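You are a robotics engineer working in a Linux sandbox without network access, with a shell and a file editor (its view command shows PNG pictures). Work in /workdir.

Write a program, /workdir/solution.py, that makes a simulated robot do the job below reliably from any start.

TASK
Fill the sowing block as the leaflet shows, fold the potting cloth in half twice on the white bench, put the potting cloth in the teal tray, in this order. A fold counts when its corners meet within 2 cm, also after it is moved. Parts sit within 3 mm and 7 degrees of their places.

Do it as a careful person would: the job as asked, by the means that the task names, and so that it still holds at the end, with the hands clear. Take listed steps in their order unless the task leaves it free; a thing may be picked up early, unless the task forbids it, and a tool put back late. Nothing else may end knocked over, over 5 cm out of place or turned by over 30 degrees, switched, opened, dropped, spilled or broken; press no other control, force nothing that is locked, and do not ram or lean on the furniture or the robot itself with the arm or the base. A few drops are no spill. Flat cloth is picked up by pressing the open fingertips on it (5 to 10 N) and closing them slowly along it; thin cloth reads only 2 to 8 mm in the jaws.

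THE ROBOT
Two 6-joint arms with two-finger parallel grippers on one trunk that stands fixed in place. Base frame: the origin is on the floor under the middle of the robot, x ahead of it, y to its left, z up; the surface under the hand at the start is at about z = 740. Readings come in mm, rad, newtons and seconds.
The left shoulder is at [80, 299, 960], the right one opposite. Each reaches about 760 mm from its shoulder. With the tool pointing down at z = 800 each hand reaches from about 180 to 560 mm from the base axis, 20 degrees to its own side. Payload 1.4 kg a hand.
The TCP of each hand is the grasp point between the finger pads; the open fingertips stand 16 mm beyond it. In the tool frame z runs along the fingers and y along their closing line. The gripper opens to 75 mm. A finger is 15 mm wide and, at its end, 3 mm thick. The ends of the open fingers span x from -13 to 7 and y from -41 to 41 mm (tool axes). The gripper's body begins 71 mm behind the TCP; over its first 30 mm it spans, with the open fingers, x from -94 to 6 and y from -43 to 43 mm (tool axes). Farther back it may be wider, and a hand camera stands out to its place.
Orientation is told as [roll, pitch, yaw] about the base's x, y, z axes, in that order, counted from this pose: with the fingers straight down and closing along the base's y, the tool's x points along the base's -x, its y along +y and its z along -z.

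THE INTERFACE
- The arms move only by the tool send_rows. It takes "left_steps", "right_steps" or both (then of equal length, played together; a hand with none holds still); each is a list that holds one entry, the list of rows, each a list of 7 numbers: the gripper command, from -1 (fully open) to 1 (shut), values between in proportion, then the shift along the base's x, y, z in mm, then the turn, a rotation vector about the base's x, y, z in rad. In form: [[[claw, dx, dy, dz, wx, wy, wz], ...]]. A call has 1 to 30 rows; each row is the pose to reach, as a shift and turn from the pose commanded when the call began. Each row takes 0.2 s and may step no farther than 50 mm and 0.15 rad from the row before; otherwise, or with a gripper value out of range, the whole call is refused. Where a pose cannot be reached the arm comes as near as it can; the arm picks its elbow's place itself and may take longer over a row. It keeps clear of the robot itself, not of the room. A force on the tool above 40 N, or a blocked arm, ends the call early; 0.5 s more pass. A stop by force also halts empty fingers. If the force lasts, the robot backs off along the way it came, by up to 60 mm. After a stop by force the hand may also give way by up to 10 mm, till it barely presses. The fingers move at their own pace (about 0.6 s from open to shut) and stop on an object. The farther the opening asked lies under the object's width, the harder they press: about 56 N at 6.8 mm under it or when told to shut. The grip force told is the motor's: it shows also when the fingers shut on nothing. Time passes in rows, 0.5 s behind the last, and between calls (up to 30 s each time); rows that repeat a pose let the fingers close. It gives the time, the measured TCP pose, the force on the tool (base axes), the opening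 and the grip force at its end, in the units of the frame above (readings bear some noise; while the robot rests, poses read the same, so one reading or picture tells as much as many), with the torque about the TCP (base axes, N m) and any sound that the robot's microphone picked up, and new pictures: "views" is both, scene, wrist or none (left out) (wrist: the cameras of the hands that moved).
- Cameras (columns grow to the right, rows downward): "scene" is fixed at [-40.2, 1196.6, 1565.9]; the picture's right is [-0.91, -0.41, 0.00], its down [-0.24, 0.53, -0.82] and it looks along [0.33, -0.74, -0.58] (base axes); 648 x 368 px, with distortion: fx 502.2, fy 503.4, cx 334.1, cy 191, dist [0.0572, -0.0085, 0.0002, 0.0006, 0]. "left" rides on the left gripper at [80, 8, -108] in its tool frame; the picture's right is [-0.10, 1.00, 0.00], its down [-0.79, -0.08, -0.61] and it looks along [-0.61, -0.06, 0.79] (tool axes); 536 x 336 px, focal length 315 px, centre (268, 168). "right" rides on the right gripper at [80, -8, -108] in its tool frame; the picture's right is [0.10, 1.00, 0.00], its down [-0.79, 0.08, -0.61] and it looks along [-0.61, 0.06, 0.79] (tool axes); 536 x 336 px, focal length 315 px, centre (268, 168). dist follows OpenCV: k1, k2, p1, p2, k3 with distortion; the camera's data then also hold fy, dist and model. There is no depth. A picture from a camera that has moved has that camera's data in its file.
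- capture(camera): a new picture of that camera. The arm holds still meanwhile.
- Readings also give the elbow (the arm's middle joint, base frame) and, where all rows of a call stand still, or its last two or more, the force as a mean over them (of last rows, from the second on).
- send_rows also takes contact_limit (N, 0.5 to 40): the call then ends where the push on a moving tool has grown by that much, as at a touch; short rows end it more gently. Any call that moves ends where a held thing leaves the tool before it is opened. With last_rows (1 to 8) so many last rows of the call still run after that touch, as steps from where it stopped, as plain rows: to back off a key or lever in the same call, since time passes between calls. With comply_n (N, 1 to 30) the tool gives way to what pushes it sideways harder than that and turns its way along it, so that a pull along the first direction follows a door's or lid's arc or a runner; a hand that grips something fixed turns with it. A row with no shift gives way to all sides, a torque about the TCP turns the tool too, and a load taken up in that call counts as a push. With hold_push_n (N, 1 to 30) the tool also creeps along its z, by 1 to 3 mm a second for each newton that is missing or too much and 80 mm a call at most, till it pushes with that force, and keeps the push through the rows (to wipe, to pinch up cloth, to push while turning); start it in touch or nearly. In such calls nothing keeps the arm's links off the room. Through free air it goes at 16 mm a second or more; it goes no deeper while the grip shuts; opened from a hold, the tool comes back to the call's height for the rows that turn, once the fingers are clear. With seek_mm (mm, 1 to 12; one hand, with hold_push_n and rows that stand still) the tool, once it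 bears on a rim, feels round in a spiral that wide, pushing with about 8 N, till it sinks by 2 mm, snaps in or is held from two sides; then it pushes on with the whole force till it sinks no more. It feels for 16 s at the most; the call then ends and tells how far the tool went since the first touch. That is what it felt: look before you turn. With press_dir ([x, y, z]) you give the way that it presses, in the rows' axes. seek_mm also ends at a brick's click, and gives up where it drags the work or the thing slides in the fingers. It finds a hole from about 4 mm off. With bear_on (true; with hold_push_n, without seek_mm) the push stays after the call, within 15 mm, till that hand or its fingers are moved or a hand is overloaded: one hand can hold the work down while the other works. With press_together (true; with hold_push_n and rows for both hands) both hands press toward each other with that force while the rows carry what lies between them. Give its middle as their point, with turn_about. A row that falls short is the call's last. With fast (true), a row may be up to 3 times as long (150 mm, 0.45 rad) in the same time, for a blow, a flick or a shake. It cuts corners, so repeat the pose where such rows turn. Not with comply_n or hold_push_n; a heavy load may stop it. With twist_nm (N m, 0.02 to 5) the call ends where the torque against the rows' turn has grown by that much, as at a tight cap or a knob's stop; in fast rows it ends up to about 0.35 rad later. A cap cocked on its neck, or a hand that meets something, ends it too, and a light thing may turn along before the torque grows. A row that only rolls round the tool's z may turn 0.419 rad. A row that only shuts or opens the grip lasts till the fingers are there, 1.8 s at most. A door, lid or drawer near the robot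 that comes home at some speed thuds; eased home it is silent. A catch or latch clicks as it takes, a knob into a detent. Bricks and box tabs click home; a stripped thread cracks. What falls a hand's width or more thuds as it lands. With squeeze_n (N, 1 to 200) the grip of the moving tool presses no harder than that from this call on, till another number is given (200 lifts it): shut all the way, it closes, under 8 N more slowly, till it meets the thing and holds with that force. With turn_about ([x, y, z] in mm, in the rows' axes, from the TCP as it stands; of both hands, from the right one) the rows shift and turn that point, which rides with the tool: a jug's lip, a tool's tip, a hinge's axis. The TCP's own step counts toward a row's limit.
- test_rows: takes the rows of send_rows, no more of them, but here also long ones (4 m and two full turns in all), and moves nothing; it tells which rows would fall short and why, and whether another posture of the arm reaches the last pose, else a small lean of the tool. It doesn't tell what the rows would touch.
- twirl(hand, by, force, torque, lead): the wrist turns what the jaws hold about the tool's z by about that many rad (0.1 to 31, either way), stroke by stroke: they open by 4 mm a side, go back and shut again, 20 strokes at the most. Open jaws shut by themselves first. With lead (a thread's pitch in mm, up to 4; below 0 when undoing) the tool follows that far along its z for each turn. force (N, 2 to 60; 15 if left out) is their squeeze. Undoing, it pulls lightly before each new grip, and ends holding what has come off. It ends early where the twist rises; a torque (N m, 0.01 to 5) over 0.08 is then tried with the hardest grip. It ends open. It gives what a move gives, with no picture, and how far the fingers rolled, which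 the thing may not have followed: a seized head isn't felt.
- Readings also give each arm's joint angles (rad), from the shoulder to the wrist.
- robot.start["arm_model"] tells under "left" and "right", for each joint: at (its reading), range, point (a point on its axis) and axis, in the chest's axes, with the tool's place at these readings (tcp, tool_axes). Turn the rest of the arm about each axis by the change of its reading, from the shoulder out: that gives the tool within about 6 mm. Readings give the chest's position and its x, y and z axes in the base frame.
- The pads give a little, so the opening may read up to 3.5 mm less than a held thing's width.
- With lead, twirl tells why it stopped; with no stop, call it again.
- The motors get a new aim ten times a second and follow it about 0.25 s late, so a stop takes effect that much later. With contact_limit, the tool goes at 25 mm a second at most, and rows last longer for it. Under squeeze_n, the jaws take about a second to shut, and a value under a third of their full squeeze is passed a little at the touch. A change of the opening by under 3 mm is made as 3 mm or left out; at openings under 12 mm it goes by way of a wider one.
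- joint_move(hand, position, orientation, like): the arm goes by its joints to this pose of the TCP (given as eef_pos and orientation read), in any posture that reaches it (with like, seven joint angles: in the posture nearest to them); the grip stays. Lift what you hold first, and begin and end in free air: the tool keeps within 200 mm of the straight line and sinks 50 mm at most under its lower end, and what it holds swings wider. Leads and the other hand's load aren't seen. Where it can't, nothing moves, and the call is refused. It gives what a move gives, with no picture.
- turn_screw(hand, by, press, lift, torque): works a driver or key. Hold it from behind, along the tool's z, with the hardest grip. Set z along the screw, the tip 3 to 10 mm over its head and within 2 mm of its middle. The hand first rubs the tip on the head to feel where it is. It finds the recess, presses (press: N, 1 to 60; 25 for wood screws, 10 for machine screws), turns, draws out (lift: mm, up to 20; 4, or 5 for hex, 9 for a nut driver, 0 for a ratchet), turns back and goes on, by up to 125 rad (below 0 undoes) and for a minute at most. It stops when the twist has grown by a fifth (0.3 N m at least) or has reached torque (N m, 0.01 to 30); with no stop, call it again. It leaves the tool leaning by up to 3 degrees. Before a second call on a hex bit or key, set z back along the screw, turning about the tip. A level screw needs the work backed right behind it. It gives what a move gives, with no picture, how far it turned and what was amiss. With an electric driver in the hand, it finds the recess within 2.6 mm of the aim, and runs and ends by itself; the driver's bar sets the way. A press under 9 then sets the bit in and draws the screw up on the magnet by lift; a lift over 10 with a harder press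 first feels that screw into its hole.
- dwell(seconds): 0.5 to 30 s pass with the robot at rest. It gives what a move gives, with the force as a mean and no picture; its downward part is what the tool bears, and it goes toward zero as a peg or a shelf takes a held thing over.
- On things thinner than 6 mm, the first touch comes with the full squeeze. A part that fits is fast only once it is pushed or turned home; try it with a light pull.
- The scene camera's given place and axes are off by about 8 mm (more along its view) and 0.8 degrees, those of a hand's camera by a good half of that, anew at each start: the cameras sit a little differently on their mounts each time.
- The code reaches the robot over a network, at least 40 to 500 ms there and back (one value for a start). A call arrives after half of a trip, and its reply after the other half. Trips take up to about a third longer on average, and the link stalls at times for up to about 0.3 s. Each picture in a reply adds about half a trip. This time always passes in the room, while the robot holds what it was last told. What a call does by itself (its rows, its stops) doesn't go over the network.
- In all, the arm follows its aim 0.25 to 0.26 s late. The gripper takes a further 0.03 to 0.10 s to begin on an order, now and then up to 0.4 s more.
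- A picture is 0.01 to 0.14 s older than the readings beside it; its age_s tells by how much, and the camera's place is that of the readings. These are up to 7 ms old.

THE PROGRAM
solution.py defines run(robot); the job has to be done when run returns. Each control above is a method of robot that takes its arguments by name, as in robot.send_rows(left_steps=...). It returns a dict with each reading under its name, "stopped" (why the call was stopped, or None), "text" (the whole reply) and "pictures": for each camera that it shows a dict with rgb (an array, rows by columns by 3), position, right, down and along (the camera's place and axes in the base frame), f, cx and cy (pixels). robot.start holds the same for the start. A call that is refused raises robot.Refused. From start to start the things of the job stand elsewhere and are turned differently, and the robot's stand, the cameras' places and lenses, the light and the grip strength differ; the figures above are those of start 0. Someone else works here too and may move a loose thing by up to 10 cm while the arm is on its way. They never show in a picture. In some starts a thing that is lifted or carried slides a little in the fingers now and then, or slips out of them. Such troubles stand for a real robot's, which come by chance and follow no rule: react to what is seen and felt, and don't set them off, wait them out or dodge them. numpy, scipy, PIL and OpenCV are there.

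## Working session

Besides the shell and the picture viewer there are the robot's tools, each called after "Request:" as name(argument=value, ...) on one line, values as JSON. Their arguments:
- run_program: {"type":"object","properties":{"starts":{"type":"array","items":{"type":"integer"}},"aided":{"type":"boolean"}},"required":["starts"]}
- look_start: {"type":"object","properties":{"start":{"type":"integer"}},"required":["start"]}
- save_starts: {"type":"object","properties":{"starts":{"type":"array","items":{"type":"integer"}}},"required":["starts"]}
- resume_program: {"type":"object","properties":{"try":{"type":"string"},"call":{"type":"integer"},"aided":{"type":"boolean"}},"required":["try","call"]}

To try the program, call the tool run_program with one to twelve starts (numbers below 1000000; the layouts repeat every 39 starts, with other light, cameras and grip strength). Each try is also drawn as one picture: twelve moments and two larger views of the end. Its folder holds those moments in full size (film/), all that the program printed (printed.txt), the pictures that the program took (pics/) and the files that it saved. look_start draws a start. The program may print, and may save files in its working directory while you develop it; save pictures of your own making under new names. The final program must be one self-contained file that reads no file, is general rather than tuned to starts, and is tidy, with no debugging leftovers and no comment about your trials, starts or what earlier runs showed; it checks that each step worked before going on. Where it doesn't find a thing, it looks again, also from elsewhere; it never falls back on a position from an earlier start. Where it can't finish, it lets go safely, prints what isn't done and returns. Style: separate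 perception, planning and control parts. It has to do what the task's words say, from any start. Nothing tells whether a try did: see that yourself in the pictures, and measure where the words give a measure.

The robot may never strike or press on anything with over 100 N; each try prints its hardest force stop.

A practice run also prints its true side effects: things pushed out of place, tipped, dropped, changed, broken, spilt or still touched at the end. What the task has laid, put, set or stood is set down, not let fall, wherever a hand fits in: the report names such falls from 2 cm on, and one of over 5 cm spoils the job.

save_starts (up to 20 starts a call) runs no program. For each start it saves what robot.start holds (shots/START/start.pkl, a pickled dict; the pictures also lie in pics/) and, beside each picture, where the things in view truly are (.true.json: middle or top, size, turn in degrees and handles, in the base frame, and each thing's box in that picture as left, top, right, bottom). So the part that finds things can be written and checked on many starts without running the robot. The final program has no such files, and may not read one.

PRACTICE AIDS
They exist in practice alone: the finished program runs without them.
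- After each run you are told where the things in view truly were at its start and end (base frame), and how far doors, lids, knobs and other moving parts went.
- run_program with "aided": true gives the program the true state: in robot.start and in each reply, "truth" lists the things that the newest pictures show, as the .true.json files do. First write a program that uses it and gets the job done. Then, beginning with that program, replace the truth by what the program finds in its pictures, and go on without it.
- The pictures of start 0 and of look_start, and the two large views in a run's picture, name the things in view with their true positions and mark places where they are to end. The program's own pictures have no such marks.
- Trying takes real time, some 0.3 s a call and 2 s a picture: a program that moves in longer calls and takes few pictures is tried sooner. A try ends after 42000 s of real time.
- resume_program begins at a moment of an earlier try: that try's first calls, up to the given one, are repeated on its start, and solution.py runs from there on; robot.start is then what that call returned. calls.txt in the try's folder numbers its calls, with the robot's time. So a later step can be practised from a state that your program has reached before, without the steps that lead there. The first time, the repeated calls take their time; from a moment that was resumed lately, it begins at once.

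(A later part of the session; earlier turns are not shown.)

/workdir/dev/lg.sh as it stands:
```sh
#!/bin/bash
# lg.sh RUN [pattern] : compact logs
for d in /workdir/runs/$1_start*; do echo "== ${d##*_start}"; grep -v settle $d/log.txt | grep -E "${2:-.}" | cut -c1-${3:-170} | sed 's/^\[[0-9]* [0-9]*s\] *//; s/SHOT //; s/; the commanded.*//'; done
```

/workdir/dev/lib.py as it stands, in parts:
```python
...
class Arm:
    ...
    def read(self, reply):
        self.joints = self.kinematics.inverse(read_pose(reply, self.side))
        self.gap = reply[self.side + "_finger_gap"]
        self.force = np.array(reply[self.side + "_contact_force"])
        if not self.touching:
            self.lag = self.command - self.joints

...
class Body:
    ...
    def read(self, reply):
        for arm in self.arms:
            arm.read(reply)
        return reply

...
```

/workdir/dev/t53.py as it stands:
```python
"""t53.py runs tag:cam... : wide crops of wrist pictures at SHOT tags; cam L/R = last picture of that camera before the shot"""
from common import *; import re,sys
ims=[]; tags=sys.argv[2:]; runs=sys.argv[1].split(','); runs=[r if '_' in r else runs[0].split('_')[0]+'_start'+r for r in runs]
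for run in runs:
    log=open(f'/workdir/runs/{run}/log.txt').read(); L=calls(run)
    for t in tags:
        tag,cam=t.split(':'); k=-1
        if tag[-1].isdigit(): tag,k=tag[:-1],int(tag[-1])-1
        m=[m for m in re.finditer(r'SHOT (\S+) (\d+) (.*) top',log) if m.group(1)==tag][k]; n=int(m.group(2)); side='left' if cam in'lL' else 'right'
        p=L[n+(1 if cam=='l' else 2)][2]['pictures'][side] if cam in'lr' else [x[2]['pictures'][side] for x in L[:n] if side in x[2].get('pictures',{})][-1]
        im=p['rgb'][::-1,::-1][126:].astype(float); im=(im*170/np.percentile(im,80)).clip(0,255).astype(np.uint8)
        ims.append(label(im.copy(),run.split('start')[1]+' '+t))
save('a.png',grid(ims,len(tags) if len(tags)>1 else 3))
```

Request:
run_program(starts=[16,55,94,133,172,211,250], aided=true)

```text
start 16: the program ran to its end; ended at 349 s after 210 calls; force stops 0; side effects: none; picture: runs/050_start16/film.png
truly, at the start (base frame, mm): sowing block middle [499.0, 247.0, 754.0], turned -96.0 degrees; red seed tube middle [197.0, 170.0, 769.0], turned -68.0 degrees; yellow seed tube middle [308.0, 392.0, 769.0], turned 50.0 degrees; blue seed tube middle [356.0, 390.0, 769.0], turned -172.0 degrees; green seed tube middle [210.0, 452.0, 769.0], turned -107.0 degrees; purple seed tube middle [184.0, 294.0, 769.0], turned -54.0 degrees; soil tamper middle [307.0, 143.0, 775.0], turned 129.0 degrees; dust blower middle [359.0, 301.0, 782.0], turned -43.0 degrees; leaf brush middle [221.0, 356.0, 781.0], turned 102.0 degrees; dropper bottle middle [277.0, 293.0, 780.0], turned -9.0 degrees; seedling dibber middle [312.0, 219.0, 784.0], turned -116.0 degrees; potting cloth middle [379.0, -95.0, 741.0], its own corners [[187.0, 54.0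, 742.0], [221.0, -268.0, 741.0], [562.0, -238.0, 741.0], [528.0, 84.0, 741.0]], 100% lying open; white bench top [498.0, -50.0, 740.0], turned -90.0 degrees; teal tray top [497.0, -458.0, 744.0], turned -101.0 degrees
truly, at the end (base frame, mm): sowing block middle [499.0, 247.0, 754.0], turned -96.0 degrees; red seed tube middle [197.0, 170.0, 769.0], turned -68.0 degrees; yellow seed tube middle [308.0, 392.0, 769.0], turned 50.0 degrees; blue seed tube middle [356.0, 390.0, 769.0], turned -172.0 degrees; green seed tube middle [210.0, 452.0, 769.0], turned -107.0 degrees; purple seed tube middle [184.0, 294.0, 769.0], turned -54.0 degrees; soil tamper middle [307.0, 143.0, 775.0], turned 129.0 degrees; dust blower middle [359.0, 301.0, 782.0], turned -43.0 degrees; leaf brush middle [221.0, 356.0, 781.0], turned 102.0 degrees; dropper bottle middle [277.0, 293.0, 780.0], turned -9.0 degrees; seedling dibber middle [312.0, 219.0, 784.0], turned -116.0 degrees; potting cloth middle [431.0, -84.0, 746.0], its own corners [[490.0, -188.0, 741.0], [459.0, -160.0, 764.0], [478.0, -176.0, 744.0], [477.0, -184.0, 742.0]], 26% lying open; white bench top [498.0, -50.0, 740.0], turned -90.0 degrees; teal tray top [497.0, -458.0, 744.0], turned -101.0 degrees; sowing leaflet middle [720.0, 210.0, 873.0], turned -87.0 degrees

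start 55: the program ran to its end; ended at 337 s after 207 calls; force stops 0; side effects: none; picture: runs/050_start55/film.png
truly, at the start (base frame, mm): sowing block middle [499.0, 247.0, 754.0], turned -96.0 degrees; red seed tube middle [197.0, 170.0, 769.0], turned -68.0 degrees; yellow seed tube middle [308.0, 392.0, 769.0], turned 50.0 degrees; blue seed tube middle [356.0, 390.0, 769.0], turned -172.0 degrees; green seed tube middle [210.0, 452.0, 769.0], turned -107.0 degrees; purple seed tube middle [184.0, 294.0, 769.0], turned -54.0 degrees; soil tamper middle [307.0, 143.0, 775.0], turned 129.0 degrees; dust blower middle [359.0, 301.0, 782.0], turned -43.0 degrees; leaf brush middle [221.0, 356.0, 781.0], turned 102.0 degrees; dropper bottle middle [277.0, 293.0, 780.0], turned -9.0 degrees; seedling dibber middle [312.0, 219.0, 784.0], turned -116.0 degrees; potting cloth middle [379.0, -95.0, 741.0], its own corners [[187.0, 54.0, 742.0], [221.0, -268.0, 741.0], [562.0, -238.0, 741.0], [528.0, 84.0, 741.0]], 100% lying open; white bench top [498.0, -50.0, 740.0], turned -90.0 degrees; sowing leaflet middle [720.0, 210.0, 873.0], turned -87.0 degrees
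truly, at the end (base frame, mm): sowing block middle [499.0, 247.0, 754.0], turned -96.0 degrees; yellow seed tube middle [308.0, 392.0, 769.0], turned 50.0 degrees; blue seed tube middle [356.0, 390.0, 769.0], turned -172.0 degrees; green seed tube middle [210.0, 452.0, 769.0], turned -107.0 degrees; purple seed tube middle [184.0, 294.0, 769.0], turned -54.0 degrees; soil tamper middle [307.0, 143.0, 775.0], turned 129.0 degrees; dust blower middle [359.0, 301.0, 782.0], turned -43.0 degrees; leaf brush middle [221.0, 356.0, 781.0], turned 102.0 degrees; dropper bottle middle [277.0, 293.0, 780.0], turned -9.0 degrees; seedling dibber middle [312.0, 219.0, 784.0], turned -116.0 degrees; potting cloth middle [421.0, -87.0, 748.0], its own corners [[481.0, -179.0, 741.0], [389.0, -145.0, 749.0], [478.0, -180.0, 742.0], [472.0, -175.0, 743.0]], 26% lying open; white bench top [498.0, -50.0, 740.0], turned -90.0 degrees; teal tray top [497.0, -458.0, 744.0], turned -101.0 degrees; sowing leaflet middle [720.0, 210.0, 873.0], turned -87.0 degrees

start 94: the program ran to its end; ended at 314 s after 210 calls; force stops 0; side effects: none; picture: runs/050_start94/film.png
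truly, at the start (base frame, mm): sowing block middle [499.0, 247.0, 754.0], turned -96.0 degrees; red seed tube middle [197.0, 170.0, 769.0], turned -68.0 degrees; yellow seed tube middle [308.0, 392.0, 769.0], turned 50.0 degrees; blue seed tube middle [356.0, 390.0, 769.0], turned -172.0 degrees; green seed tube middle [210.0, 452.0, 769.0], turned -107.0 degrees; purple seed tube middle [184.0, 294.0, 769.0], turned -54.0 degrees; soil tamper middle [307.0, 143.0, 775.0], turned 129.0 degrees; dust blower middle [359.0, 301.0, 782.0], turned -43.0 degrees; leaf brush middle [221.0, 356.0, 781.0], turned 102.0 degrees; dropper bottle middle [277.0, 293.0, 780.0], turned -9.0 degrees; seedling dibber middle [312.0, 219.0, 784.0], turned -116.0 degrees; potting cloth middle [379.0, -95.0, 741.0], its own corners [[187.0, 54.0, 742.0], [221.0, -268.0, 741.0], [562.0, -238.0, 741.0], [528.0, 84.0, 741.0]], 100% lying open; white bench top [498.0, -50.0, 740.0], turned -90.0 degrees
truly, at the end (base frame, mm): sowing block middle [499.0, 247.0, 754.0], turned -96.0 degrees; red seed tube middle [197.0, 170.0, 769.0], turned -68.0 degrees; yellow seed tube middle [308.0, 392.0, 769.0], turned 50.0 degrees; green seed tube middle [210.0, 452.0, 769.0], turned -107.0 degrees; purple seed tube middle [184.0, 294.0, 769.0], turned -54.0 degrees; soil tamper middle [307.0, 143.0, 775.0], turned 129.0 degrees; dust blower middle [359.0, 301.0, 782.0], turned -43.0 degrees; leaf brush middle [221.0, 356.0, 781.0], turned 102.0 degrees; dropper bottle middle [277.0, 293.0, 780.0], turned -9.0 degrees; seedling dibber middle [312.0, 219.0, 784.0], turned -116.0 degrees; potting cloth middle [431.0, -57.0, 748.0], its own corners [[494.0, -163.0, 741.0], [367.0, -97.0, 765.0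], [490.0, -151.0, 752.0], [484.0, -157.0, 743.0]], 27% lying open; white bench top [498.0, -50.0, 740.0], turned -90.0 degrees; teal tray top [497.0, -458.0, 744.0], turned -101.0 degrees; teal tray middle [497.0, -458.0, 752.0], turned -101.0 degrees; sowing leaflet middle [720.0, 210.0, 873.0], turned -87.0 degrees

start 133: the program ran to its end; ended at 413 s after 214 calls; force stops 0; side effects: none; picture: runs/050_start133/film.png
truly, at the start (base frame, mm): sowing block middle [499.0, 247.0, 754.0], turned -96.0 degrees; red seed tube middle [197.0, 170.0, 769.0], turned -68.0 degrees; yellow seed tube middle [308.0, 392.0, 769.0], turned 50.0 degrees; blue seed tube middle [356.0, 390.0, 769.0], turned -172.0 degrees; green seed tube middle [210.0, 452.0, 769.0], turned -107.0 degrees; purple seed tube middle [184.0, 294.0, 769.0], turned -54.0 degrees; soil tamper middle [307.0, 143.0, 775.0], turned 129.0 degrees; dust blower middle [359.0, 301.0, 782.0], turned -43.0 degrees; leaf brush middle [221.0, 356.0, 781.0], turned 102.0 degrees; dropper bottle middle [277.0, 293.0, 780.0], turned -9.0 degrees; seedling dibber middle [312.0, 219.0, 784.0], turned -116.0 degrees; potting cloth middle [379.0, -95.0, 741.0], its own corners [[187.0, 54.0, 742.0], [221.0, -268.0, 741.0], [562.0, -238.0, 741.0], [528.0, 84.0, 741.0]], 100% lying open; white bench top [498.0, -50.0, 740.0], turned -90.0 degrees; teal tray top [497.0, -458.0, 744.0], turned -101.0 degrees
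truly, at the end (base frame, mm): sowing block middle [499.0, 247.0, 754.0], turned -96.0 degrees; yellow seed tube middle [308.0, 392.0, 769.0], turned 50.0 degrees; blue seed tube middle [356.0, 390.0, 769.0], turned -172.0 degrees; green seed tube middle [210.0, 452.0, 769.0], turned -107.0 degrees; purple seed tube middle [184.0, 294.0, 769.0], turned -54.0 degrees; soil tamper middle [307.0, 143.0, 775.0], turned 129.0 degrees; dust blower middle [359.0, 301.0, 782.0], turned -43.0 degrees; leaf brush middle [221.0, 356.0, 781.0], turned 102.0 degrees; dropper bottle middle [277.0, 293.0, 780.0], turned -9.0 degrees; seedling dibber middle [312.0, 219.0, 784.0], turned -116.0 degrees; potting cloth middle [455.0, -3.0, 748.0], its own corners [[502.0, -127.0, 741.0], [369.0, 26.0, 741.0], [415.0, -4.0, 760.0], [491.0, -119.0, 743.0]], 27% lying open; white bench top [498.0, -50.0, 740.0], turned -90.0 degrees; teal tray top [497.0, -458.0, 744.0], turned -101.0 degrees; teal tray middle [497.0, -458.0, 752.0], turned -101.0 degrees; sowing leaflet middle [720.0, 210.0, 873.0], turned -87.0 degrees

start 172: the program ran to its end; ended at 392 s after 214 calls; force stops 0; side effects: none; picture: runs/050_start172/film.png
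truly, at the start (base frame, mm): sowing block middle [499.0, 247.0, 754.0], turned -96.0 degrees; red seed tube middle [197.0, 170.0, 769.0], turned -68.0 degrees; yellow seed tube middle [308.0, 392.0, 769.0], turned 50.0 degrees; blue seed tube middle [356.0, 390.0, 769.0], turned -172.0 degrees; green seed tube middle [210.0, 452.0, 769.0], turned -107.0 degrees; purple seed tube middle [184.0, 294.0, 769.0], turned -54.0 degrees; soil tamper middle [307.0, 143.0, 775.0], turned 129.0 degrees; dust blower middle [359.0, 301.0, 782.0], turned -43.0 degrees; leaf brush middle [221.0, 356.0, 781.0], turned 102.0 degrees; dropper bottle middle [277.0, 293.0, 780.0], turned -9.0 degrees; seedling dibber middle [312.0, 219.0, 784.0], turned -116.0 degrees; potting cloth middle [379.0, -95.0, 741.0], its own corners [[187.0, 54.0, 742.0], [221.0, -268.0, 741.0], [562.0, -238.0, 741.0], [528.0, 84.0, 741.0]], 100% lying open; white bench top [498.0, -50.0, 740.0], turned -90.0 degrees; sowing leaflet middle [720.0, 210.0, 873.0], turned -87.0 degrees
truly, at the end (base frame, mm): sowing block middle [499.0, 247.0, 754.0], turned -96.0 degrees; red seed tube middle [197.0, 170.0, 769.0], turned -68.0 degrees; yellow seed tube middle [308.0, 392.0, 769.0], turned 50.0 degrees; blue seed tube middle [356.0, 390.0, 769.0], turned -172.0 degrees; green seed tube middle [210.0, 452.0, 769.0], turned -107.0 degrees; purple seed tube middle [184.0, 294.0, 769.0], turned -54.0 degrees; soil tamper middle [307.0, 143.0, 775.0], turned 129.0 degrees; dust blower middle [359.0, 301.0, 782.0], turned -43.0 degrees; leaf brush middle [221.0, 356.0, 781.0], turned 102.0 degrees; dropper bottle middle [277.0, 293.0, 780.0], turned -9.0 degrees; seedling dibber middle [312.0, 219.0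, 784.0], turned -116.0 degrees; potting cloth middle [425.0, -83.0, 746.0], its own corners [[487.0, -179.0, 741.0], [473.0, -159.0, 762.0], [493.0, -174.0, 741.0], [475.0, -174.0, 743.0]], 28% lying open; white bench top [498.0, -50.0, 740.0], turned -90.0 degrees; teal tray top [497.0, -458.0, 744.0], turned -101.0 degrees; teal tray middle [497.0, -458.0, 752.0], turned -101.0 degrees; sowing leaflet middle [720.0, 210.0, 873.0], turned -87.0 degrees

start 211: the program ran to its end; ended at 364 s after 247 calls; force stops 1, the hardest at 71 N; side effects: none; picture: runs/050_start211/film.png
truly, at the start (base frame, mm): sowing block middle [499.0, 247.0, 754.0], turned -96.0 degrees; red seed tube middle [197.0, 170.0, 769.0], turned -68.0 degrees; yellow seed tube middle [308.0, 392.0, 769.0], turned 50.0 degrees; blue seed tube middle [356.0, 390.0, 769.0], turned -172.0 degrees; green seed tube middle [210.0, 452.0, 769.0], turned -107.0 degrees; purple seed tube middle [184.0, 294.0, 769.0], turned -54.0 degrees; soil tamper middle [307.0, 143.0, 775.0], turned 129.0 degrees; dust blower middle [359.0, 301.0, 782.0], turned -43.0 degrees; leaf brush middle [221.0, 356.0, 781.0], turned 102.0 degrees; dropper bottle middle [277.0, 293.0, 780.0], turned -9.0 degrees; seedling dibber middle [312.0, 219.0, 784.0], turned -116.0 degrees; potting cloth middle [379.0, -95.0, 741.0], its own corners [[187.0, 54.0, 742.0], [221.0, -268.0, 741.0], [562.0, -238.0, 741.0], [528.0, 84.0, 741.0]], 100% lying open; white bench top [498.0, -50.0, 740.0], turned -90.0 degrees
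truly, at the end (base frame, mm): sowing block middle [499.0, 247.0, 754.0], turned -96.0 degrees; yellow seed tube middle [308.0, 392.0, 769.0], turned 50.0 degrees; blue seed tube middle [356.0, 390.0, 769.0], turned -172.0 degrees; green seed tube middle [210.0, 452.0, 769.0], turned -107.0 degrees; purple seed tube middle [184.0, 294.0, 769.0], turned -54.0 degrees; dust blower middle [359.0, 301.0, 782.0], turned -43.0 degrees; leaf brush middle [221.0, 356.0, 781.0], turned 102.0 degrees; dropper bottle middle [277.0, 293.0, 780.0], turned -9.0 degrees; seedling dibber middle [312.0, 219.0, 784.0], turned -116.0 degrees; potting cloth middle [458.0, -78.0, 747.0], its own corners [[595.0, -167.0, 741.0], [279.0, -102.0, 741.0], [523.0, -145.0, 756.0], [517.0, -195.0, 741.0]], 43% lying open; white bench top [498.0, -50.0, 740.0], turned -90.0 degrees; teal tray top [497.0, -458.0, 744.0], turned -101.0 degrees; teal tray middle [497.0, -458.0, 752.0], turned -101.0 degrees

start 250: the program ran to its end; ended at 330 s after 213 calls; force stops 1, the hardest at 67 N; side effects: none; picture: runs/050_start250/film.png
truly, at the start (base frame, mm): sowing block middle [499.0, 247.0, 754.0], turned -96.0 degrees; red seed tube middle [197.0, 170.0, 769.0], turned -68.0 degrees; yellow seed tube middle [308.0, 392.0, 769.0], turned 50.0 degrees; blue seed tube middle [356.0, 390.0, 769.0], turned -172.0 degrees; green seed tube middle [210.0, 452.0, 769.0], turned -107.0 degrees; purple seed tube middle [184.0, 294.0, 769.0], turned -54.0 degrees; soil tamper middle [307.0, 143.0, 775.0], turned 129.0 degrees; dust blower middle [359.0, 301.0, 782.0], turned -43.0 degrees; leaf brush middle [221.0, 356.0, 781.0], turned 102.0 degrees; dropper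 bottle middle [277.0, 293.0, 780.0], turned -9.0 degrees; seedling dibber middle [312.0, 219.0, 784.0], turned -116.0 degrees; potting cloth middle [379.0, -95.0, 741.0], its own corners [[187.0, 54.0, 742.0], [221.0, -268.0, 741.0], [562.0, -238.0, 741.0], [528.0, 84.0, 741.0]], 100% lying open; white bench top [498.0, -50.0, 740.0], turned -90.0 degrees; sowing leaflet middle [720.0, 210.0, 873.0], turned -87.0 degrees
truly, at the end (base frame, mm): sowing block middle [499.0, 247.0, 754.0], turned -96.0 degrees; red seed tube middle [197.0, 170.0, 769.0], turned -68.0 degrees; yellow seed tube middle [308.0, 392.0, 769.0], turned 50.0 degrees; blue seed tube middle [356.0, 390.0, 769.0], turned -172.0 degrees; green seed tube middle [210.0, 452.0, 769.0], turned -107.0 degrees; purple seed tube middle [184.0, 294.0, 769.0], turned -54.0 degrees; soil tamper middle [307.0, 143.0, 775.0], turned 129.0 degrees; dust blower middle [359.0, 301.0, 782.0], turned -43.0 degrees; leaf brush middle [221.0, 356.0, 781.0], turned 102.0 degrees; dropper bottle middle [277.0, 293.0, 780.0], turned -9.0 degrees; seedling dibber middle [312.0, 219.0, 784.0], turned -116.0 degrees; potting cloth middle [459.0, -16.0, 748.0], its own corners [[532.0, -118.0, 741.0], [371.0, -41.0, 771.0], [523.0, -89.0, 744.0], [518.0, -113.0, 743.0]], 29% lying open; teal tray top [497.0, -458.0, 744.0], turned -101.0 degrees; sowing leaflet middle [720.0, 210.0, 873.0], turned -87.0 degrees
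```

```bash
cd /workdir; dev/lg.sh 050 'RESULT (flat|under|hang|mid|S fold|P|FAIL)|STOP' 150; python3 dev/t53.py 050_start16,55,94,172 beak:r under:r gripped:r
```

```text
== 133
RESULT S fold 8 at 379 -78 2 | 85,168 78,-155 78,-161 82,161
RESULT flat 2,38,0 2,44,2 beak 42.2 3,24,0 3,29,2
RESULT under 4,24,0 4,30,5 grip 0.0 -14,21,-6 -18,21,-11
RESULT hang 2.2 0.0 67,90,195 34,74,187 far 233,47,0 219,52,2
RESULT mid 233,47,0 219,52,2 laid 2.0 0.0 67,164,0 120,147,24 far 231,45,0 219,51,2
RESULT P fold 203 at 458 -13 -22 | 83,-90 -97,3 -44,-8 70,-86
== 16
RESULT S fold 9 at 379 -73 2 | 86,167 80,-157 79,-160 80,160
RESULT flat 1,39,0 2,43,2 beak 42.1 1,25,0 4,32,0
RESULT under 2,26,0 5,31,0 grip 2.4 -1,14,0 -12,19,-1
STOP stopped in row 7 (left hand): the held thing left the tool
RESULT hang 2.4 2.4 1,16,7 -35,-6,-10 far 222,-16,0 207,-17,1
RESULT mid 223,-17,0 209,-17,2 laid 2.4 2.4 171,11,25 215,-4,14 far 227,-24,0 214,-23,1
RESULT P fold 48 at 431 -84 -16 | 85,-84 48,-65 70,-75 72,-83
== 172
RESULT S fold 10 at 377 -74 2 | 87,167 80,-157 81,-161 83,158
RESULT flat 2,39,0 1,44,2 beak 37.2 2,25,0 2,34,0
RESULT under 3,22,0 4,28,4 grip 2.3 1,13,0 -14,15,-6
RESULT hang 2.3 2.3 1,15,5 -36,-13,-12 far 228,8,0 215,10,2
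RESULT mid 228,8,0 215,10,2 laid 2.3 2.3 178,41,24 220,21,18 far 228,8,0 216,9,2
RESULT P fold 33 at 428 -83 -11 | 77,-83 59,-66 82,-77 64,-80
== 211
RESULT S fold 8 at 377 -74 2 | 88,167 78,-157 81,-161 81,163
RESULT flat 2,42,0 1,47,2 beak 40.0 3,24,0 1,27,2
STOP stopped in row 2 (right hand): the force on the tool passed its limit at 71 N (the readings are from after the stop)
RESULT under 3,24,0 1,27,2 grip 1.7 -28,26,3 -15,11,0
RESULT hang 0.0 1.5 118,34,57 -25,0,8 far 326,-4,0 252,-42,0
STOP ["left (row 7: the arm can't take that pose from this posture; short by 3.0 mm and 0.0 rad)"]
RESULT mid 326,-4,0 252,-42,0 laid 0.0 1.4 7,13,0 259,3,10 far 329,-4,0 256,-43,0
RESULT P fold 323 at 461 -81 -8 | 145,-67 -177,-45 70,-55 71,-105
== 250
RESULT S fold 12 at 377 -79 0 | 87,168 79,-156 81,-160 83,157
RESULT flat 2,38,0 2,42,2 beak 38.4 3,25,0 3,29,1
STOP stopped in row 1 (right hand): the force on the tool passed its limit at 67 N (the readings are from after the stop)
RESULT under 3,25,0 3,29,1 grip 0.0 -28,20,4 -25,20,2
RESULT hang 2.3 0.0 96,86,94 63,82,60 far 262,40,0 248,41,2
RESULT mid 255,39,0 241,40,2 laid 2.3 0.0 87,84,35 247,73,3 far 255,38,0 241,40,2
RESULT P fold 181 at 464 -18 -12 | 88,-84 -86,-42 73,-57 73,-82
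== 55
RESULT S fold 12 at 377 -78 0 | 86,168 80,-156 80,-160 83,157
RESULT flat 1,43,0 2,48,2 beak 44.0 3,34,0 3,38,1
RESULT under 5,30,0 7,24,2 grip 2.8 -16,25,-7 -13,18,-3
RESULT hang 3.8 2.8 -3,33,1 -41,23,-4 far 203,-1,0 194,2,2
RESULT mid 212,1,0 202,3,2 laid 3.5 2.8 164,32,41 210,10,18 far 216,2,0 207,4,2
RESULT P fold 98 at 427 -89 -11 | 71,-78 -26,-63 68,-80 61,-76
== 94
RESULT S fold 9 at 377 -75 3 | 87,167 77,-157 78,-160 80,162
RESULT flat 2,45,0 1,49,2 beak 36.2 4,26,0 2,29,2
RESULT under 5,23,0 3,25,2 grip 1.6 -19,28,-9 -12,26,-10
RESULT hang 2.2 1.6 69,73,183 16,24,0 far 225,29,0 215,33,2
RESULT mid 225,29,0 215,33,2 laid 2.2 1.6 93,62,22 188,47,27 far 226,27,0 214,31,2
RESULT P fold 145 at 436 -62 -14 | 81,-84 -59,-51 74,-74 70,-81
```

View /workdir/view/a.png

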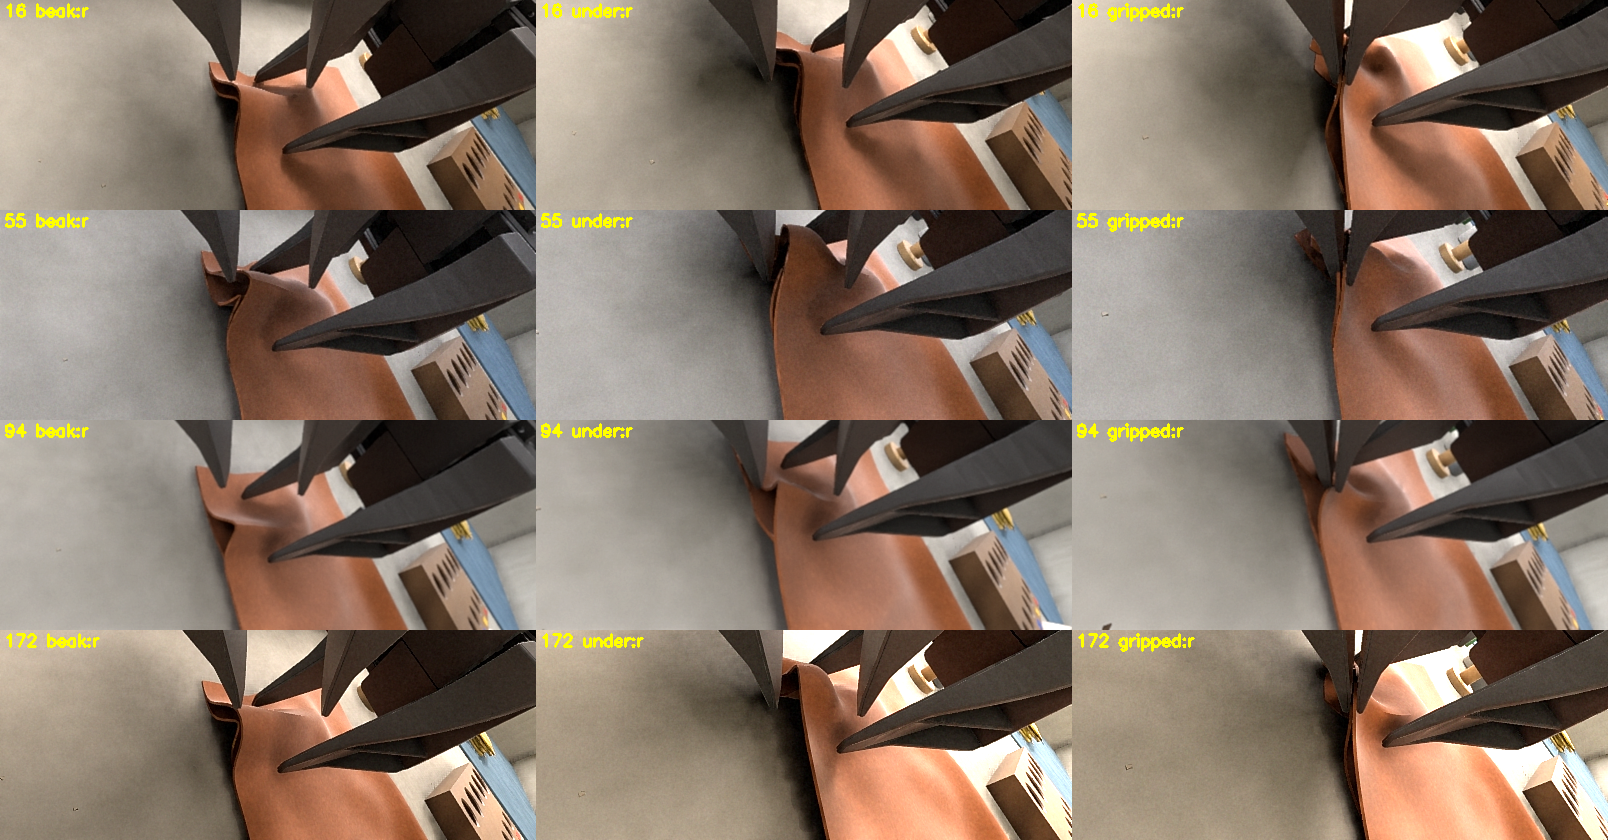

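```bash
cd /workdir
cat > dev/t60.py <<'E'
import glob,re,numpy as np,itertools,sys
for run in sys.argv[1:]:
  for d in sorted(glob.glob(f'/workdir/runs/{run}_start*')):
    L=open(d+'/log.txt').read().splitlines()
    for i,l in enumerate(L):
        if 'RESULT P fold' in l:
            P=np.array([[int(v) for v in p.split(',')] for p in l.split('|')[1].split()]); sh=[x for x in L[:i] if 'SHOT fold' in x][-1]
            z=[int(p.split(',')[2]) for p in re.findall(r'-?\d+,-?\d+,-?\d+',sh)]; o=np.argsort(z,kind='stable')
            sp=lambda idx:max(np.linalg.norm(P[a]-P[b]) for a,b in itertools.combinations(idx,2))
            print(d.split('/')[-1][:3],d.split('start')[1].rjust(3),'all %3d low3 %3d'%(sp(o),sp(o[:3])),'z',z,'rel c1..3',*['%d,%d'%tuple(p) for p in P[1:]-P[0]]); break
E
python3 dev/t60.py 041 042 043 045 046 047; cat dev/ch.py | head -60
```

```text
041  13 all  20 low3  20 z [1, 7, 2, 1] rel c1..3 6,14 14,15 10,10
041 133 all  71 low3  25 z [9, 5, 1, 1] rel c1..3 36,-30 49,-52 43,-53
041  16 all  26 low3  26 z [1, 5, 2, 1] rel c1..3 10,-3 21,-13 18,-20
041 172 all  14 low3  14 z [1, 6, 4, 1] rel c1..3 6,5 11,10 9,8
041  55 all  44 low3  44 z [1, 7, 4, 2] rel c1..3 13,38 15,42 10,14
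041  94 all  22 low3  22 z [1, 6, 3, 2] rel c1..3 6,12 11,20 7,10
042  11 all  18 low3  18 z [1, 6, 4, 2] rel c1..3 6,16 10,16 4,12
042  13 all  19 low3  19 z [1, 5, 1, 1] rel c1..3 9,12 13,15 10,12
042 133 all  19 low3  19 z [1, 6, 2, 1] rel c1..3 9,10 12,15 10,15
042  16 all  33 low3  33 z [1, 6, 1, 1] rel c1..3 15,14 25,23 16,13
042 172 all  34 low3  34 z [1, 6, 1, 1] rel c1..3 8,18 18,30 11,18
042 211 all  22 low3  22 z [1, 7, 1, 1] rel c1..3 10,12 18,13 12,14
042 250 all  16 low3  16 z [1, 6, 4, 3] rel c1..3 5,9 8,6 3,16
042  55 all  23 low3  23 z [1, 4, 2, 1] rel c1..3 11,-2 18,8 10,21
042  94 all  33 low3  23 z [1, 6, 4, 2] rel c1..3 4,33 9,22 4,12
043  11 all   9 low3   9 z [1, 5, 2, 1] rel c1..3 5,3 9,3 7,7
043  12 all  23 low3  16 z [1, 6, 4, 2] rel c1..3 -13,-2 4,14 2,16
043  13 all  44 low3  44 z [1, 2, 1, 1] rel c1..3 37,7 44,7 22,10
043 133 all  21 low3  21 z [1, 7, 2, 1] rel c1..3 1,14 10,19 8,16
043  16 all  27 low3  27 z [1, 6, 2, 2] rel c1..3 8,17 17,21 12,19
043 172 all  27 low3  27 z [1, 4, 3, 1] rel c1..3 4,19 7,27 8,21
043 211 all  35 low3  35 z [1, 5, 1, 1] rel c1..3 9,8 17,12 -1,35
043 250 all  21 low3  13 z [1, 3, 1, 3] rel c1..3 13,1 12,7 -6,10
043   4 all  24 low3  24 z [1, 6, 3, 2] rel c1..3 1,24 11,22 8,16
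043  55 all  18 low3  18 z [1, 5, 1, 3] rel c1..3 16,9 17,6 1,13
043   6 all  27 low3  27 z [1, 3, 1, 2] rel c1..3 2,-7 4,-8 1,19
043  94 all  19 low3  19 z [1, 6, 2, 1] rel c1..3 11,8 18,1 11,16
045 172 all  25 low3  25 z [1, 4, 2, 2] rel c1..3 2,-4 6,-7 3,18
045 211 all  22 low3  22 z [1, 6, 4, 2] rel c1..3 4,14 12,19 3,12
045 250 all  19 low3  19 z [1, 5, 3, 2] rel c1..3 4,4 8,5 5,19
045  55 all  25 low3  25 z [1, 5, 2, 9] rel c1..3 7,24 13,21 6,6
046  11 all  37 low3  30 z [1, 7, 6, 1] rel c1..3 9,36 9,29 4,5
046  12 all  26 low3  26 z [1, 6, 3, 1] rel c1..3 4,13 18,19 17,20
046  13 all  11 low3  11 z [1, 6, 4, 2] rel c1..3 8,2 11,-1 6,1
046 133 all  95 low3  95 z [1, 3, 1, 1] rel c1..3 81,-29 91,-29 26,-11
046  16 all  38 low3  38 z [1, 2, 1, 1] rel c1..3 17,-30 27,-27 24,-2
046 172 all  25 low3  25 z [1, 7, 1, 1] rel c1..3 5,8 15,12 10,23
046 250 all  12 low3  12 z [1, 6, 4, 2] rel c1..3 3,0 11,6 4,7
046   4 all  15 low3  15 z [1, 7, 2, 1] rel c1..3 4,3 12,10 8,10
046   6 all  22 low3  22 z [1, 5, 1, 1] rel c1..3 10,1 18,7 11,20
046  94 all  48 low3  48 z [1, 3, 1, 1] rel c1..3 20,-33 30,-38 27,-14
047  11 all  30 low3  30 z [1, 6, 1, 2] rel c1..3 9,7 27,14 7,13
047  12 all  47 low3  38 z [1, 7, 3, 1] rel c1..3 13,46 16,35 13,19
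047  13 all  25 low3  19 z [1, 5, 4, 1] rel c1..3 9,7 11,-6 7,-18
047 133 all  37 low3  37 z [1, 3, 2, 1] rel c1..3 8,16 26,27 24,28
047  16 all  24 low3  24 z [1, 5, 2, 2] rel c1..3 3,9 12,-4 3,19
047 172 all  49 low3  48 z [1, 2, 4, 2] rel c1..3 -36,-26 9,-5 6,-2
047 211 all  45 low3  39 z [1, 11, 4, 2] rel c1..3 11,44 15,36 8,12
047 250 all  36 low3  33 z [1, 6, 4, 1] rel c1..3 8,36 11,32 9,16
047  55 all  24 low3  24 z [1, 3, 1, 1] rel c1..3 7,6 11,7 9,23
047  94 all  29 low3  29 z [1, 5, 2, 1] rel c1..3 16,20 27,13 19,20
class Hybrid(Fold):
    """left hand clamps the tube across, right hand pinches the band"""
    def prepare(s,gap=30,bite=12,out=7,t0=14,end=40,dz=14):
        s.gap,s.bite=gap,bite; s.facing=np.sign(s.offsets[0])
        # pitch, dz, outward lean of the tube hand
        s.stations=np.c_[s.stations,[[t0,0,out],[t0,0,out],[t0,0,out],[t0,dz,15],[t0+8,dz,15],[t0+8,dz,15],[t0+10,dz,15],[t0+15,dz,15],[end,dz*.5,15],[end,0,15]]]
    def tools(s,values,stations):
        courses=Fold.tools(s,values,stations); frames=s.frames(values,stations); sg=s.facing; pitch,dz,out=stations[:,8:].T
        axes=frames[...,:3,:3]@about(1,-pitch*DEG)@about(2,-sg*np.pi/2)@about(1,np.pi-out*DEG)@about(2,-sg*np.pi/2)
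        tips=frames[...,:3,3]+frames[...,:3,1]*(s.offsets[0]+sg*stations[:,3])[:,None]+dz[:,None]*UP
        return [Hand.on_tips(tips,axes),courses[1]]
def hybrid_fold(site,rigs,strip,shifts=(-2,-1),inset=17,lean=36,**k):
    fold_side,open_side=apply(np.linalg.inv(strip.frame),strip.points)[[12,2],0]
    spots=apply(strip.frame,[[fold_side+k.get('bite',12),shifts[0],0],[open_side-inset,shifts[1],0]])
    fold=Hybrid(site,rigs,spots,np.array([-1,-1]),(k.get('gap',30),48),strip.frame[:3,1],Cloth.STRIP.half[::-1]); fold.prepare(**k)
    liked=np.r_[max(site.edge+30,320),strip.frame[1,3],np.array([0,24,24,24,24,0,0,0,0,lean,lean])*DEG]
    return fold,fold.plan(liked,np.r_[40,40,np.array([20,6,6,8,8,6,15,6,15,8,8])*DEG],3*DEG)-.8
_carry=Folding.carry_out
def carry2(self,fold,force):
    if self.cloth.outline is Cloth.OPEN: return _carry(self,fold,force)
    arms=left,right=self.body.arms; body=self.body; courses=lambda st:dict(zip(arms,fold.tools(fold.values,st))); how=self.how
    if not self.hover(courses(fold.stations[:2]),fold.gaps): return False
    at={a:c[0] for a,c in courses(fold.stations[2:3]).items()}; out=fold.ridge[:3,1]*np.sign(fold.offsets[0])
    if isinstance(fold,Hybrid):
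        p=Press(body,{left:at[left]},6); p.slide(left,np.array([shifted(at[left],-out*k*.8) for k in range(6)]),0.); p.pinch(); p.ease(); SHOT('gripped')
        body.follow(left,[shifted(at[left],8*UP)],8,touching=True)
        p=Press(body,{right:at[right]},force); p.pinch(); p.ease()
    elif how.get('first'):
        p=Press(body,{right:at[right]},force); p.pinch(); p.ease(); body.follow(right,[shifted(at[right],how['first']*UP)],8,touching=True); SHOT('gripped')
        p=Press(body,{left:at[left]},force); p.pinch(); p.ease()
    else:
        q=Press(body,{right:at[right]},force); d=how['roll']
        body.follow(left,[shifted(at[left],out*d+16*UP)],12,rest=1); body.settle(left,shifted(at[left],out*d+16*UP),Hand.TIP*UP,1.,3)
        body.follow(left,[shifted(at[left],out*d*.3+9*UP),shifted(at[left],4*UP)],5,rest=1)
        p=Press.__new__(Press); p.body,p.force=body,force; body.follow(left,[at[left]],6,touching=True); p.joints={left:left.wanted,**q.joints}; p.bear(force,rest=2); SHOT('gripped'); p.pinch(); p.ease()
    lift=fold.between(2,(12,))
    if isinstance(fold,Hybrid): lift[:,9]=fold.stations[3,9]
    body.follow_all(courses(lift[:1]),8,touching=True,rest=1); SHOT('pinched')
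    if min(a.gap for a in arms)<self.HOLDING: self.let_go(arms); raise Failure('missed')
    body.follow_all(courses(np.r_[lift[1:],fold.between(3,(22,))]),45); SHOT('hang')
    body.follow_all(courses(fold.between(4,(3,3,4,12,3))),45); SHOT('laid')
    self.let_go(arms); return True
Folding.carry_out=carry2
_second=second_fold
def second_fold(*a,hybrid=0,**k): return hybrid_fold(*a,**k) if hybrid else _second(*a,**k)
def vary(F,v):
    F.how=v.pop('h',{}); F.OPTIONS={1:v.pop('f',{}),2:v}; F.put_away=lambda:None
def _run(self):
    self.cloth=self.watch.survey(); SHOT('start'); edge=self.watch.edge
    self.fold(lambda *a:first_fold(*a,**self.OPTIONS[1]),np.array([max(edge+180,460),-40,0]),[15,100,8*DEG],12,Cloth.STRIP)
    self.fold(lambda *a:second_fold(*a,**self.OPTIONS[2]),np.array([max(edge+175,420),-30,-90*DEG]),[30,30,6*DEG],15,Cloth.PACKET)
Folding.run=_run
def leaving(tool):
    back = tool @ pose_of(np.where(tool[...,0,0:1]<-.6,10,35)*-UP)
    return np.stack([back, shifted(back, 85 * UP+(back[...,0,3:4]<380)*np.array([45,0,0]))], -3)
```

```bash
cd /workdir; dev/lg.sh 049 'RESULT (flat|under|hang|mid|P|FAIL)' 130 | head -60; dev/lg.sh 048 'RESULT (flat)' 130; dev/lg.sh 047 "RESULT \{" 150 | paste - - 
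```

```text
== 133
RESULT flat 4,0,0 0,2,2 beak 4.0 18,-8,35 14,-11,37
RESULT under 19,-3,40 45,-9,44 grip 3.8 0,1,-19 2,-1,-17
RESULT hang 2.0 2.5 -2,1,-19 2,0,-16 far 158,24,0 152,27,2
RESULT mid 157,23,0 150,27,2 laid 2.0 2.5 140,39,35 136,36,31 far 165,28,0 159,30,2
RESULT P fold 25 at 385 -7 9 | 71,-84 75,-71 61,-88 63,-82
== 16
RESULT flat 3,-1,0 0,1,2 beak 6.2 12,3,33 11,-14,39
RESULT under 13,1,33 22,-17,44 grip 5.4 1,3,-9 22,6,-12
RESULT hang 0.0 2.4 1,0,-12 18,12,-15 far 219,-33,0 214,-29,2
RESULT mid 220,-33,0 215,-30,2 laid 0.0 2.4 202,-22,23 189,-40,24 far 222,-33,0 217,-28,2
RESULT P fold 24 at 443 -72 21 | 76,-84 63,-87 59,-99 71,-79
== 172
RESULT flat 14,-12,0 0,1,0 beak 4.2 17,-1,21 9,2,37
RESULT under 19,-2,23 13,5,31 grip 6.5 0,2,-14 3,-3,-27
RESULT hang 2.3 3.4 -3,0,-16 7,-1,-27 far 191,44,0 170,27,0
RESULT mid 188,41,0 166,24,0 laid 2.3 4.2 161,50,29 151,37,35 far 190,37,0 164,26,1
RESULT P fold 29 at 421 -6 -9 | 84,-62 68,-70 69,-82 64,-82
== 211
RESULT flat 5,-4,0 1,1,1 beak 18.3 1,-5,0 1,-9,11
RESULT under -1,-5,0 1,-10,12 grip 1.7 4,19,0 8,0,-8
RESULT hang 0.0 1.5 90,20,123 7,-1,-10 far 302,-4,0 227,-45,0
RESULT mid 302,-4,0 227,-45,0 laid 0.0 1.4 -17,-7,2 242,-15,15 far 304,-3,0 227,-45,0
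RESULT P fold 319 at 470 -49 -1 | 142,-26 -165,-112 105,-46 80,-86
== 250
RESULT flat 3,1,0 1,1,2 beak 3.9 5,8,4 6,13,22
RESULT under 4,6,5 8,15,16 grip 0.0 -6,8,2 -19,-3,-5
RESULT hang 2.1 0.0 -104,71,200 -34,-10,132 far 171,61,0 167,65,2
RESULT mid 171,61,0 167,65,2 laid 2.1 0.0 7,187,50 89,152,5 far 171,60,0 167,65,2
RESULT P fold 220 at 382 35 4 | 83,-86 -112,9 -16,-13 77,-83
== 55
RESULT flat 3,1,0 0,2,2 beak 2.8 5,-23,0 13,11,37
RESULT under 5,-23,0 21,10,25 grip 0.0 15,8,12 -18,-17,-10
RESULT hang 2.2 0.0 -87,71,200 20,38,96 far 190,64,0 178,66,2
RESULT mid 190,64,0 178,66,2 laid 2.2 0.0 40,141,24 109,118,2 far 189,63,0 177,66,2
RESULT P fold 172 at 400 32 7 | 83,-84 -80,-31 -5,-43 70,-84
== 94
RESULT flat 2,2,0 -1,2,2 beak 3.5 0,3,15 18,0,51
RESULT under 0,3,14 23,-1,39 grip 2.9 -5,1,-17 -5,-7,-1
RESULT hang 0.0 2.6 -6,1,-18 -6,-8,-2 far 212,-33,0 202,-31,2
RESULT mid 213,-33,0 203,-31,2 laid 0.0 2.6 193,-19,40 197,-21,23 far 232,-37,0 223,-35,2
RESULT P fold 32 at 458 -66 15 | 79,-85 66,-83 47,-88 69,-83
== 11
RESULT flat 7,1,0 2,2,2
== 13
RESULT flat 8,-7,0 3,-2,2
== 133
RESULT flat 10,-5,0 3,1,2
== 16
RESULT flat 7,-1,0 3,1,2
== 172
RESULT flat 16,-12,0 4,0,0
== 211
RESULT flat 5,-3,0 3,-1,2
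== 250
RESULT flat 6,-2,0 3,-1,2
== 55
RESULT flat 8,-2,0 3,2,2
== 94
RESULT flat 5,2,0 2,3,2
== 11	RESULT {'insets': (48, 28), 'gaps': (75, 75), 'shifts': (-1, -1)}
== 12	RESULT {'insets': (52, 17), 'shifts': (4, -3)}
== 13	RESULT {'insets': (52, 17), 'shifts': (-2, -7)}
== 133	RESULT {'insets': (48, 28), 'gaps': (75, 75), 'shifts': (-1, -1)}
== 16	RESULT {'insets': (52, 17), 'shifts': (-2, -7)}
== 172	RESULT {'insets': (48, 28), 'gaps': (75, 75), 'shifts': (-1, -1)}
== 211	RESULT {'insets': (52, 17), 'shifts': (4, -3)}
== 250	RESULT {'insets': (52, 17), 'shifts': (4, -3)}
== 55	RESULT {'insets': (52, 17), 'shifts': (-2, -7)}
== 94	RESULT {'insets': (52, 17), 'shifts': (-2, -7)}
```

```bash
cd /workdir; cat dev/t57.py | head -30; sed -n 1,60p dev/fake.py; sed -n 1,75p src/40_plan.py
```

```text
import sys; sys.argv=['x']; exec(open('/workdir/dev/fake.py').read().split("if __name__")[0])
from solution import about,DEG,pose_of,Hand,apply,UP
n=16; l=LAY[n]; r=Fake(n); F=S.setup(r); W=F.workplace; F.watch.edge=160; t=l['tray']; F.watch.tray=S.Trace(S.Tray.OUTER,S.frame_at(t[:2],t[2]*S.DEG),np.zeros(20))
for name,V in(('+',{}),('-',dict(lf=-1,La=(-60,0,0),Lh=(0,0,25),Le=(60,-30,0)))):
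  for g in((440,-50,0),(450,-60,-12),(460,-80,-22),(455,-50,-22)):
    F.cloth=S.Trace(S.Cloth.STRIP,S.frame_at(g[:2],(g[2]-90)*DEG),np.zeros(20)); flip,st=S.flip_for(F,{**S.BASE,**V}); print(name,g,'%.1f'%st,flip.tell())
"""dry run of solution.py with a perfect robot and an ideal cloth"""
import sys,os,numpy as np,pickle; sys.path.insert(0,'/workdir'); from common import *
LAY=pickle.load(open('/workdir/dev/layouts.pkl','rb')); os.makedirs('/tmp/fk',exist_ok=True); os.chdir('/tmp/fk')
import solution as S
class Fake:
    Refused=ValueError
    def __init__(s,n):
        s.start=dict(load(n)); s.T=truth(n); s.start['truth']=list(s.T.values()); s.t=0
        s.P={a:S.read_pose(s.start,a) for a in ('left','right')}; s.g={a:75. for a in s.P}; s.k={a:S.Kinematics(s.start,a) for a in s.P}; s.wr=999
    def reply(s):
        r=dict(stopped=None,text='',time_s=s.t,truth=list(s.T.values()),pictures={})
        for a,P in s.P.items(): r.update({a+'_eef_pos':P[:3,3].tolist(),a+'_orientation':Rot.from_matrix(P[:3,:3]@S.about(1,-np.pi)).as_euler('xyz').tolist(),a+'_finger_gap':max(s.g[a],2.),a+'_contact_force':[0,0,0]})
        return r
    def send_rows(s,**k):
        ways={}
        for a in s.P:
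            if a+'_steps' in k:
                rows=np.array(k[a+'_steps'][0]); d=np.diff(np.r_[np.zeros((1,6)),rows[:,1:]],axis=0); R=Rot.from_rotvec(np.r_[np.zeros((1,3)),rows[:,4:]])
                assert np.linalg.norm(d[:,:3],axis=1).max()<=50.01 and (R[1:]*R[:-1].inv()).magnitude().max()<=.1501,('step',a,np.linalg.norm(d[:,:3],axis=1).max(),(R[1:]*R[:-1].inv()).magnitude().max())
                ways[a]=S.nudged(s.P[a],rows[:,1:]); s.P[a]=ways[a][-1]; s.g[a]=(1-rows[-1,0])*37.5; n=len(rows)
        d=S.room_between(*[S.arm_balls(s.k[a],s.k[a].inverse(ways.get(a,s.P[a][None]))) for a in s.P]); s.wr=min(s.wr,d.min()); d.min()<10 and print("CLOSE",S._CLOCK[0],d.argmin(),n,round(d.min()),end=" |")
        s.t+=n*.2+.5; return s.reply()
    def dwell(s,seconds): s.t+=seconds; return s.reply()
    def test_rows(s,**k): return dict(text='fine')
    def capture(s,camera): return dict(pictures={camera:s.start['pictures'][camera]})
if __name__=='__main__':
    tr=lambda o,f:S.Trace(o,f,np.zeros(20)); um=S.Watch.unmoved
    S.Watch.find_cloth=lambda s,o,f:(s.look_over(S.apply(f,o.points),1),tr(o,f))[1]; S.Watch.find_tray=lambda s,v=():None; S.Watch.unmoved=lambda *a:True
    S.say=lambda *a: print(*a,end=' |') if str(a[0]).strip().startswith(('haul','slide','STOP')[:int(os.environ.get('K',3))]) else None
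    for n in map(int,sys.argv[1:]):
        l=LAY[n%39]; C=l['C']; c=C.mean(0); t=l['tray'] or [c[0],c[1]-320,-90]
        def survey(s): s.edge=max(160,l['edge']); s.tray=tr(S.Tray.OUTER,S.frame_at(t[:2],t[2]*S.DEG)); return tr(S.Cloth.OPEN,S.frame_at(c,S.heading(C[0]+C[3]-C[1]-C[2])-np.pi/2))
        S.Watch.survey=survey; S._CLOCK[:]=0,0; r=S.Recorder(Fake(n)); W=S.Workplace(r); W.block=S.pose_of([*l['block'][:2],768],S.about(2,l['block'][2]*S.DEG)); print(n,np.round(t),end=' ')
        try: S.Folding(W).run()
        except S.Failure as e: print('FAIL',e,end='')
        print(round(S._CLOCK[1]))


# ======================================================================================================
# Planning: reach, clearance, ways and viewpoints
# ======================================================================================================

CARRY_HEIGHT = 850.0


def reachable(kinematics, joints):
    return ((joints > kinematics.LIMITS[:, 0]) & (joints < kinematics.LIMITS[:, 1])).all(-1)


def segment_distance(points, start, end):
    span = end - start
    share = np.clip(((points - start) * span).sum(-1) / (span * span).sum(-1), 0, 1)
    return np.linalg.norm(points - start - span * share[..., None], axis=-1)


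def body_clearance(kinematics, joints, gap=45.0):
    """Room between the hand and the robot's trunk and the arm's own links."""
    fingers = [[x, side * (gap / 2 + y), z, radius] for side in (1, -1)
               for x, y, z, radius in ((0, 0, 10, 6), (0, 4, -18, 6), (-5, 12, -55, 11), (-9, 8, -80, 15), (-79, 8, -77, 15))]
    balls = np.array([*fingers, [90, 0, -122, 22], [45, 0, -122, 8], [-44, 0, -115, 36]])
    centres = apply(kinematics.forward(joints), balls[:, :3])
    chain = kinematics.chain(joints)[..., None, :]
    trunk = np.linalg.norm(np.maximum(np.abs(centres - TRUNK_MIDDLE) - TRUNK_HALF, 0), axis=-1)
    foot = segment_distance(centres, kinematics.base - 100 * UP, kinematics.base) - 38
    upper = segment_distance(centres, chain[..., 0, :, :], chain[..., 1, :, :]) - 42
    fore = segment_distance(centres, chain[..., 1, :, :], chain[..., 2, :, :]) - 38
    return (np.minimum.reduce([trunk, foot, upper, fore]) - balls[:, 3]).min(-1)


def arm_balls(kinematics, joints):
    """Centres and radii of balls that cover the forearm, the wrist, the hand and its camera."""
    hand = np.array([[-44, 0, -126, 48], [-79, 30, -85, 22], [-79, -30, -85, 22], [-9, 55, -80, 18], [-9, -55, -80, 18],
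                     [90, 0, -122, 22], [45, 0, -122, 10], [-20, 0, -35, 32]])
    chain = kinematics.chain(joints)
    wrist = pose_of(chain[..., 3, :], about(2, joints[..., 0]) @ about(1, joints[..., 1:4].sum(-1)))
    forearm = chain[..., 2:3, :] + np.array([[0], [0.25], [0.5], [0.75], [1]]) * (chain[..., 1:2, :] - chain[..., 2:3, :])
    centres = np.concatenate([apply(kinematics.forward(joints), hand[:, :3]), apply(wrist, [[-55, 0, -10]]), forearm], -2)
    return centres, np.r_[hand[:, 3], 43, 57, 45, 50, 58, 62]


def room_between(one, other):
    """Room between two sets of balls."""
    apart = np.linalg.norm(one[0][..., :, None, :] - other[0][..., None, :, :], axis=-1)
    return (apart - one[1][:, None] - other[1]).min((-1, -2))


def joint_way(kinematics, start, end, step=40.0):
    """Evenly spaced joint values after start up to end, in steps that one row can take."""
    poses = kinematics.forward(np.linspace(start, end, 13))
    shift = np.linalg.norm(np.diff(poses[:, :3, 3], axis=0), axis=1).max()
    turn = np.linalg.norm(rotvec(poses[1:, :3, :3] @ np.swapaxes(poses[:-1, :3, :3], 1, 2)), axis=1).max()
    return np.linspace(start, end, int(12 * max(shift / step, turn / 0.125)) + 2)[1:]


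class Lookouts:
    """Postures of an arm from which its camera looks down on the bench from a safe height."""

    def __init__(self, rig):
        self.rig, kinematics = rig, rig.kinematics
        side = np.sign(kinematics.base[1])
        table = grid_of(np.arange(220, 541, 53), side * np.arange(-40, 641, 68), (895, 940, 985, 1030),
                        np.arange(-120, 121, 20) * DEG, np.arange(-22, 45, 11) * DEG)
        joints = kinematics.inverse(tool_pose(table[:, :3], table[:, 3], table[:, 4]))
        joints = joints[reachable(kinematics, joints) & (joints[:, 2] > 0.5)]
        self.joints = joints[body_clearance(kinematics, joints) > 35]

    def sight(self, points, gap, postures=None, load=(), steep=0.55):
        """For each posture and point: 1 if seen from close by, less from afar or at a slant, 0 if hidden."""
        lens, cameras = self.rig.lens, self.rig.tool(self.joints if postures is None else postures) @ self.rig.mount
        seen = sample(lens.free_of(self.rig.mount, [*Hand.hulls(gap), *load], 18), lens.project(cameras, points))
        rays = cameras[:, None, :3, 3] - points
```

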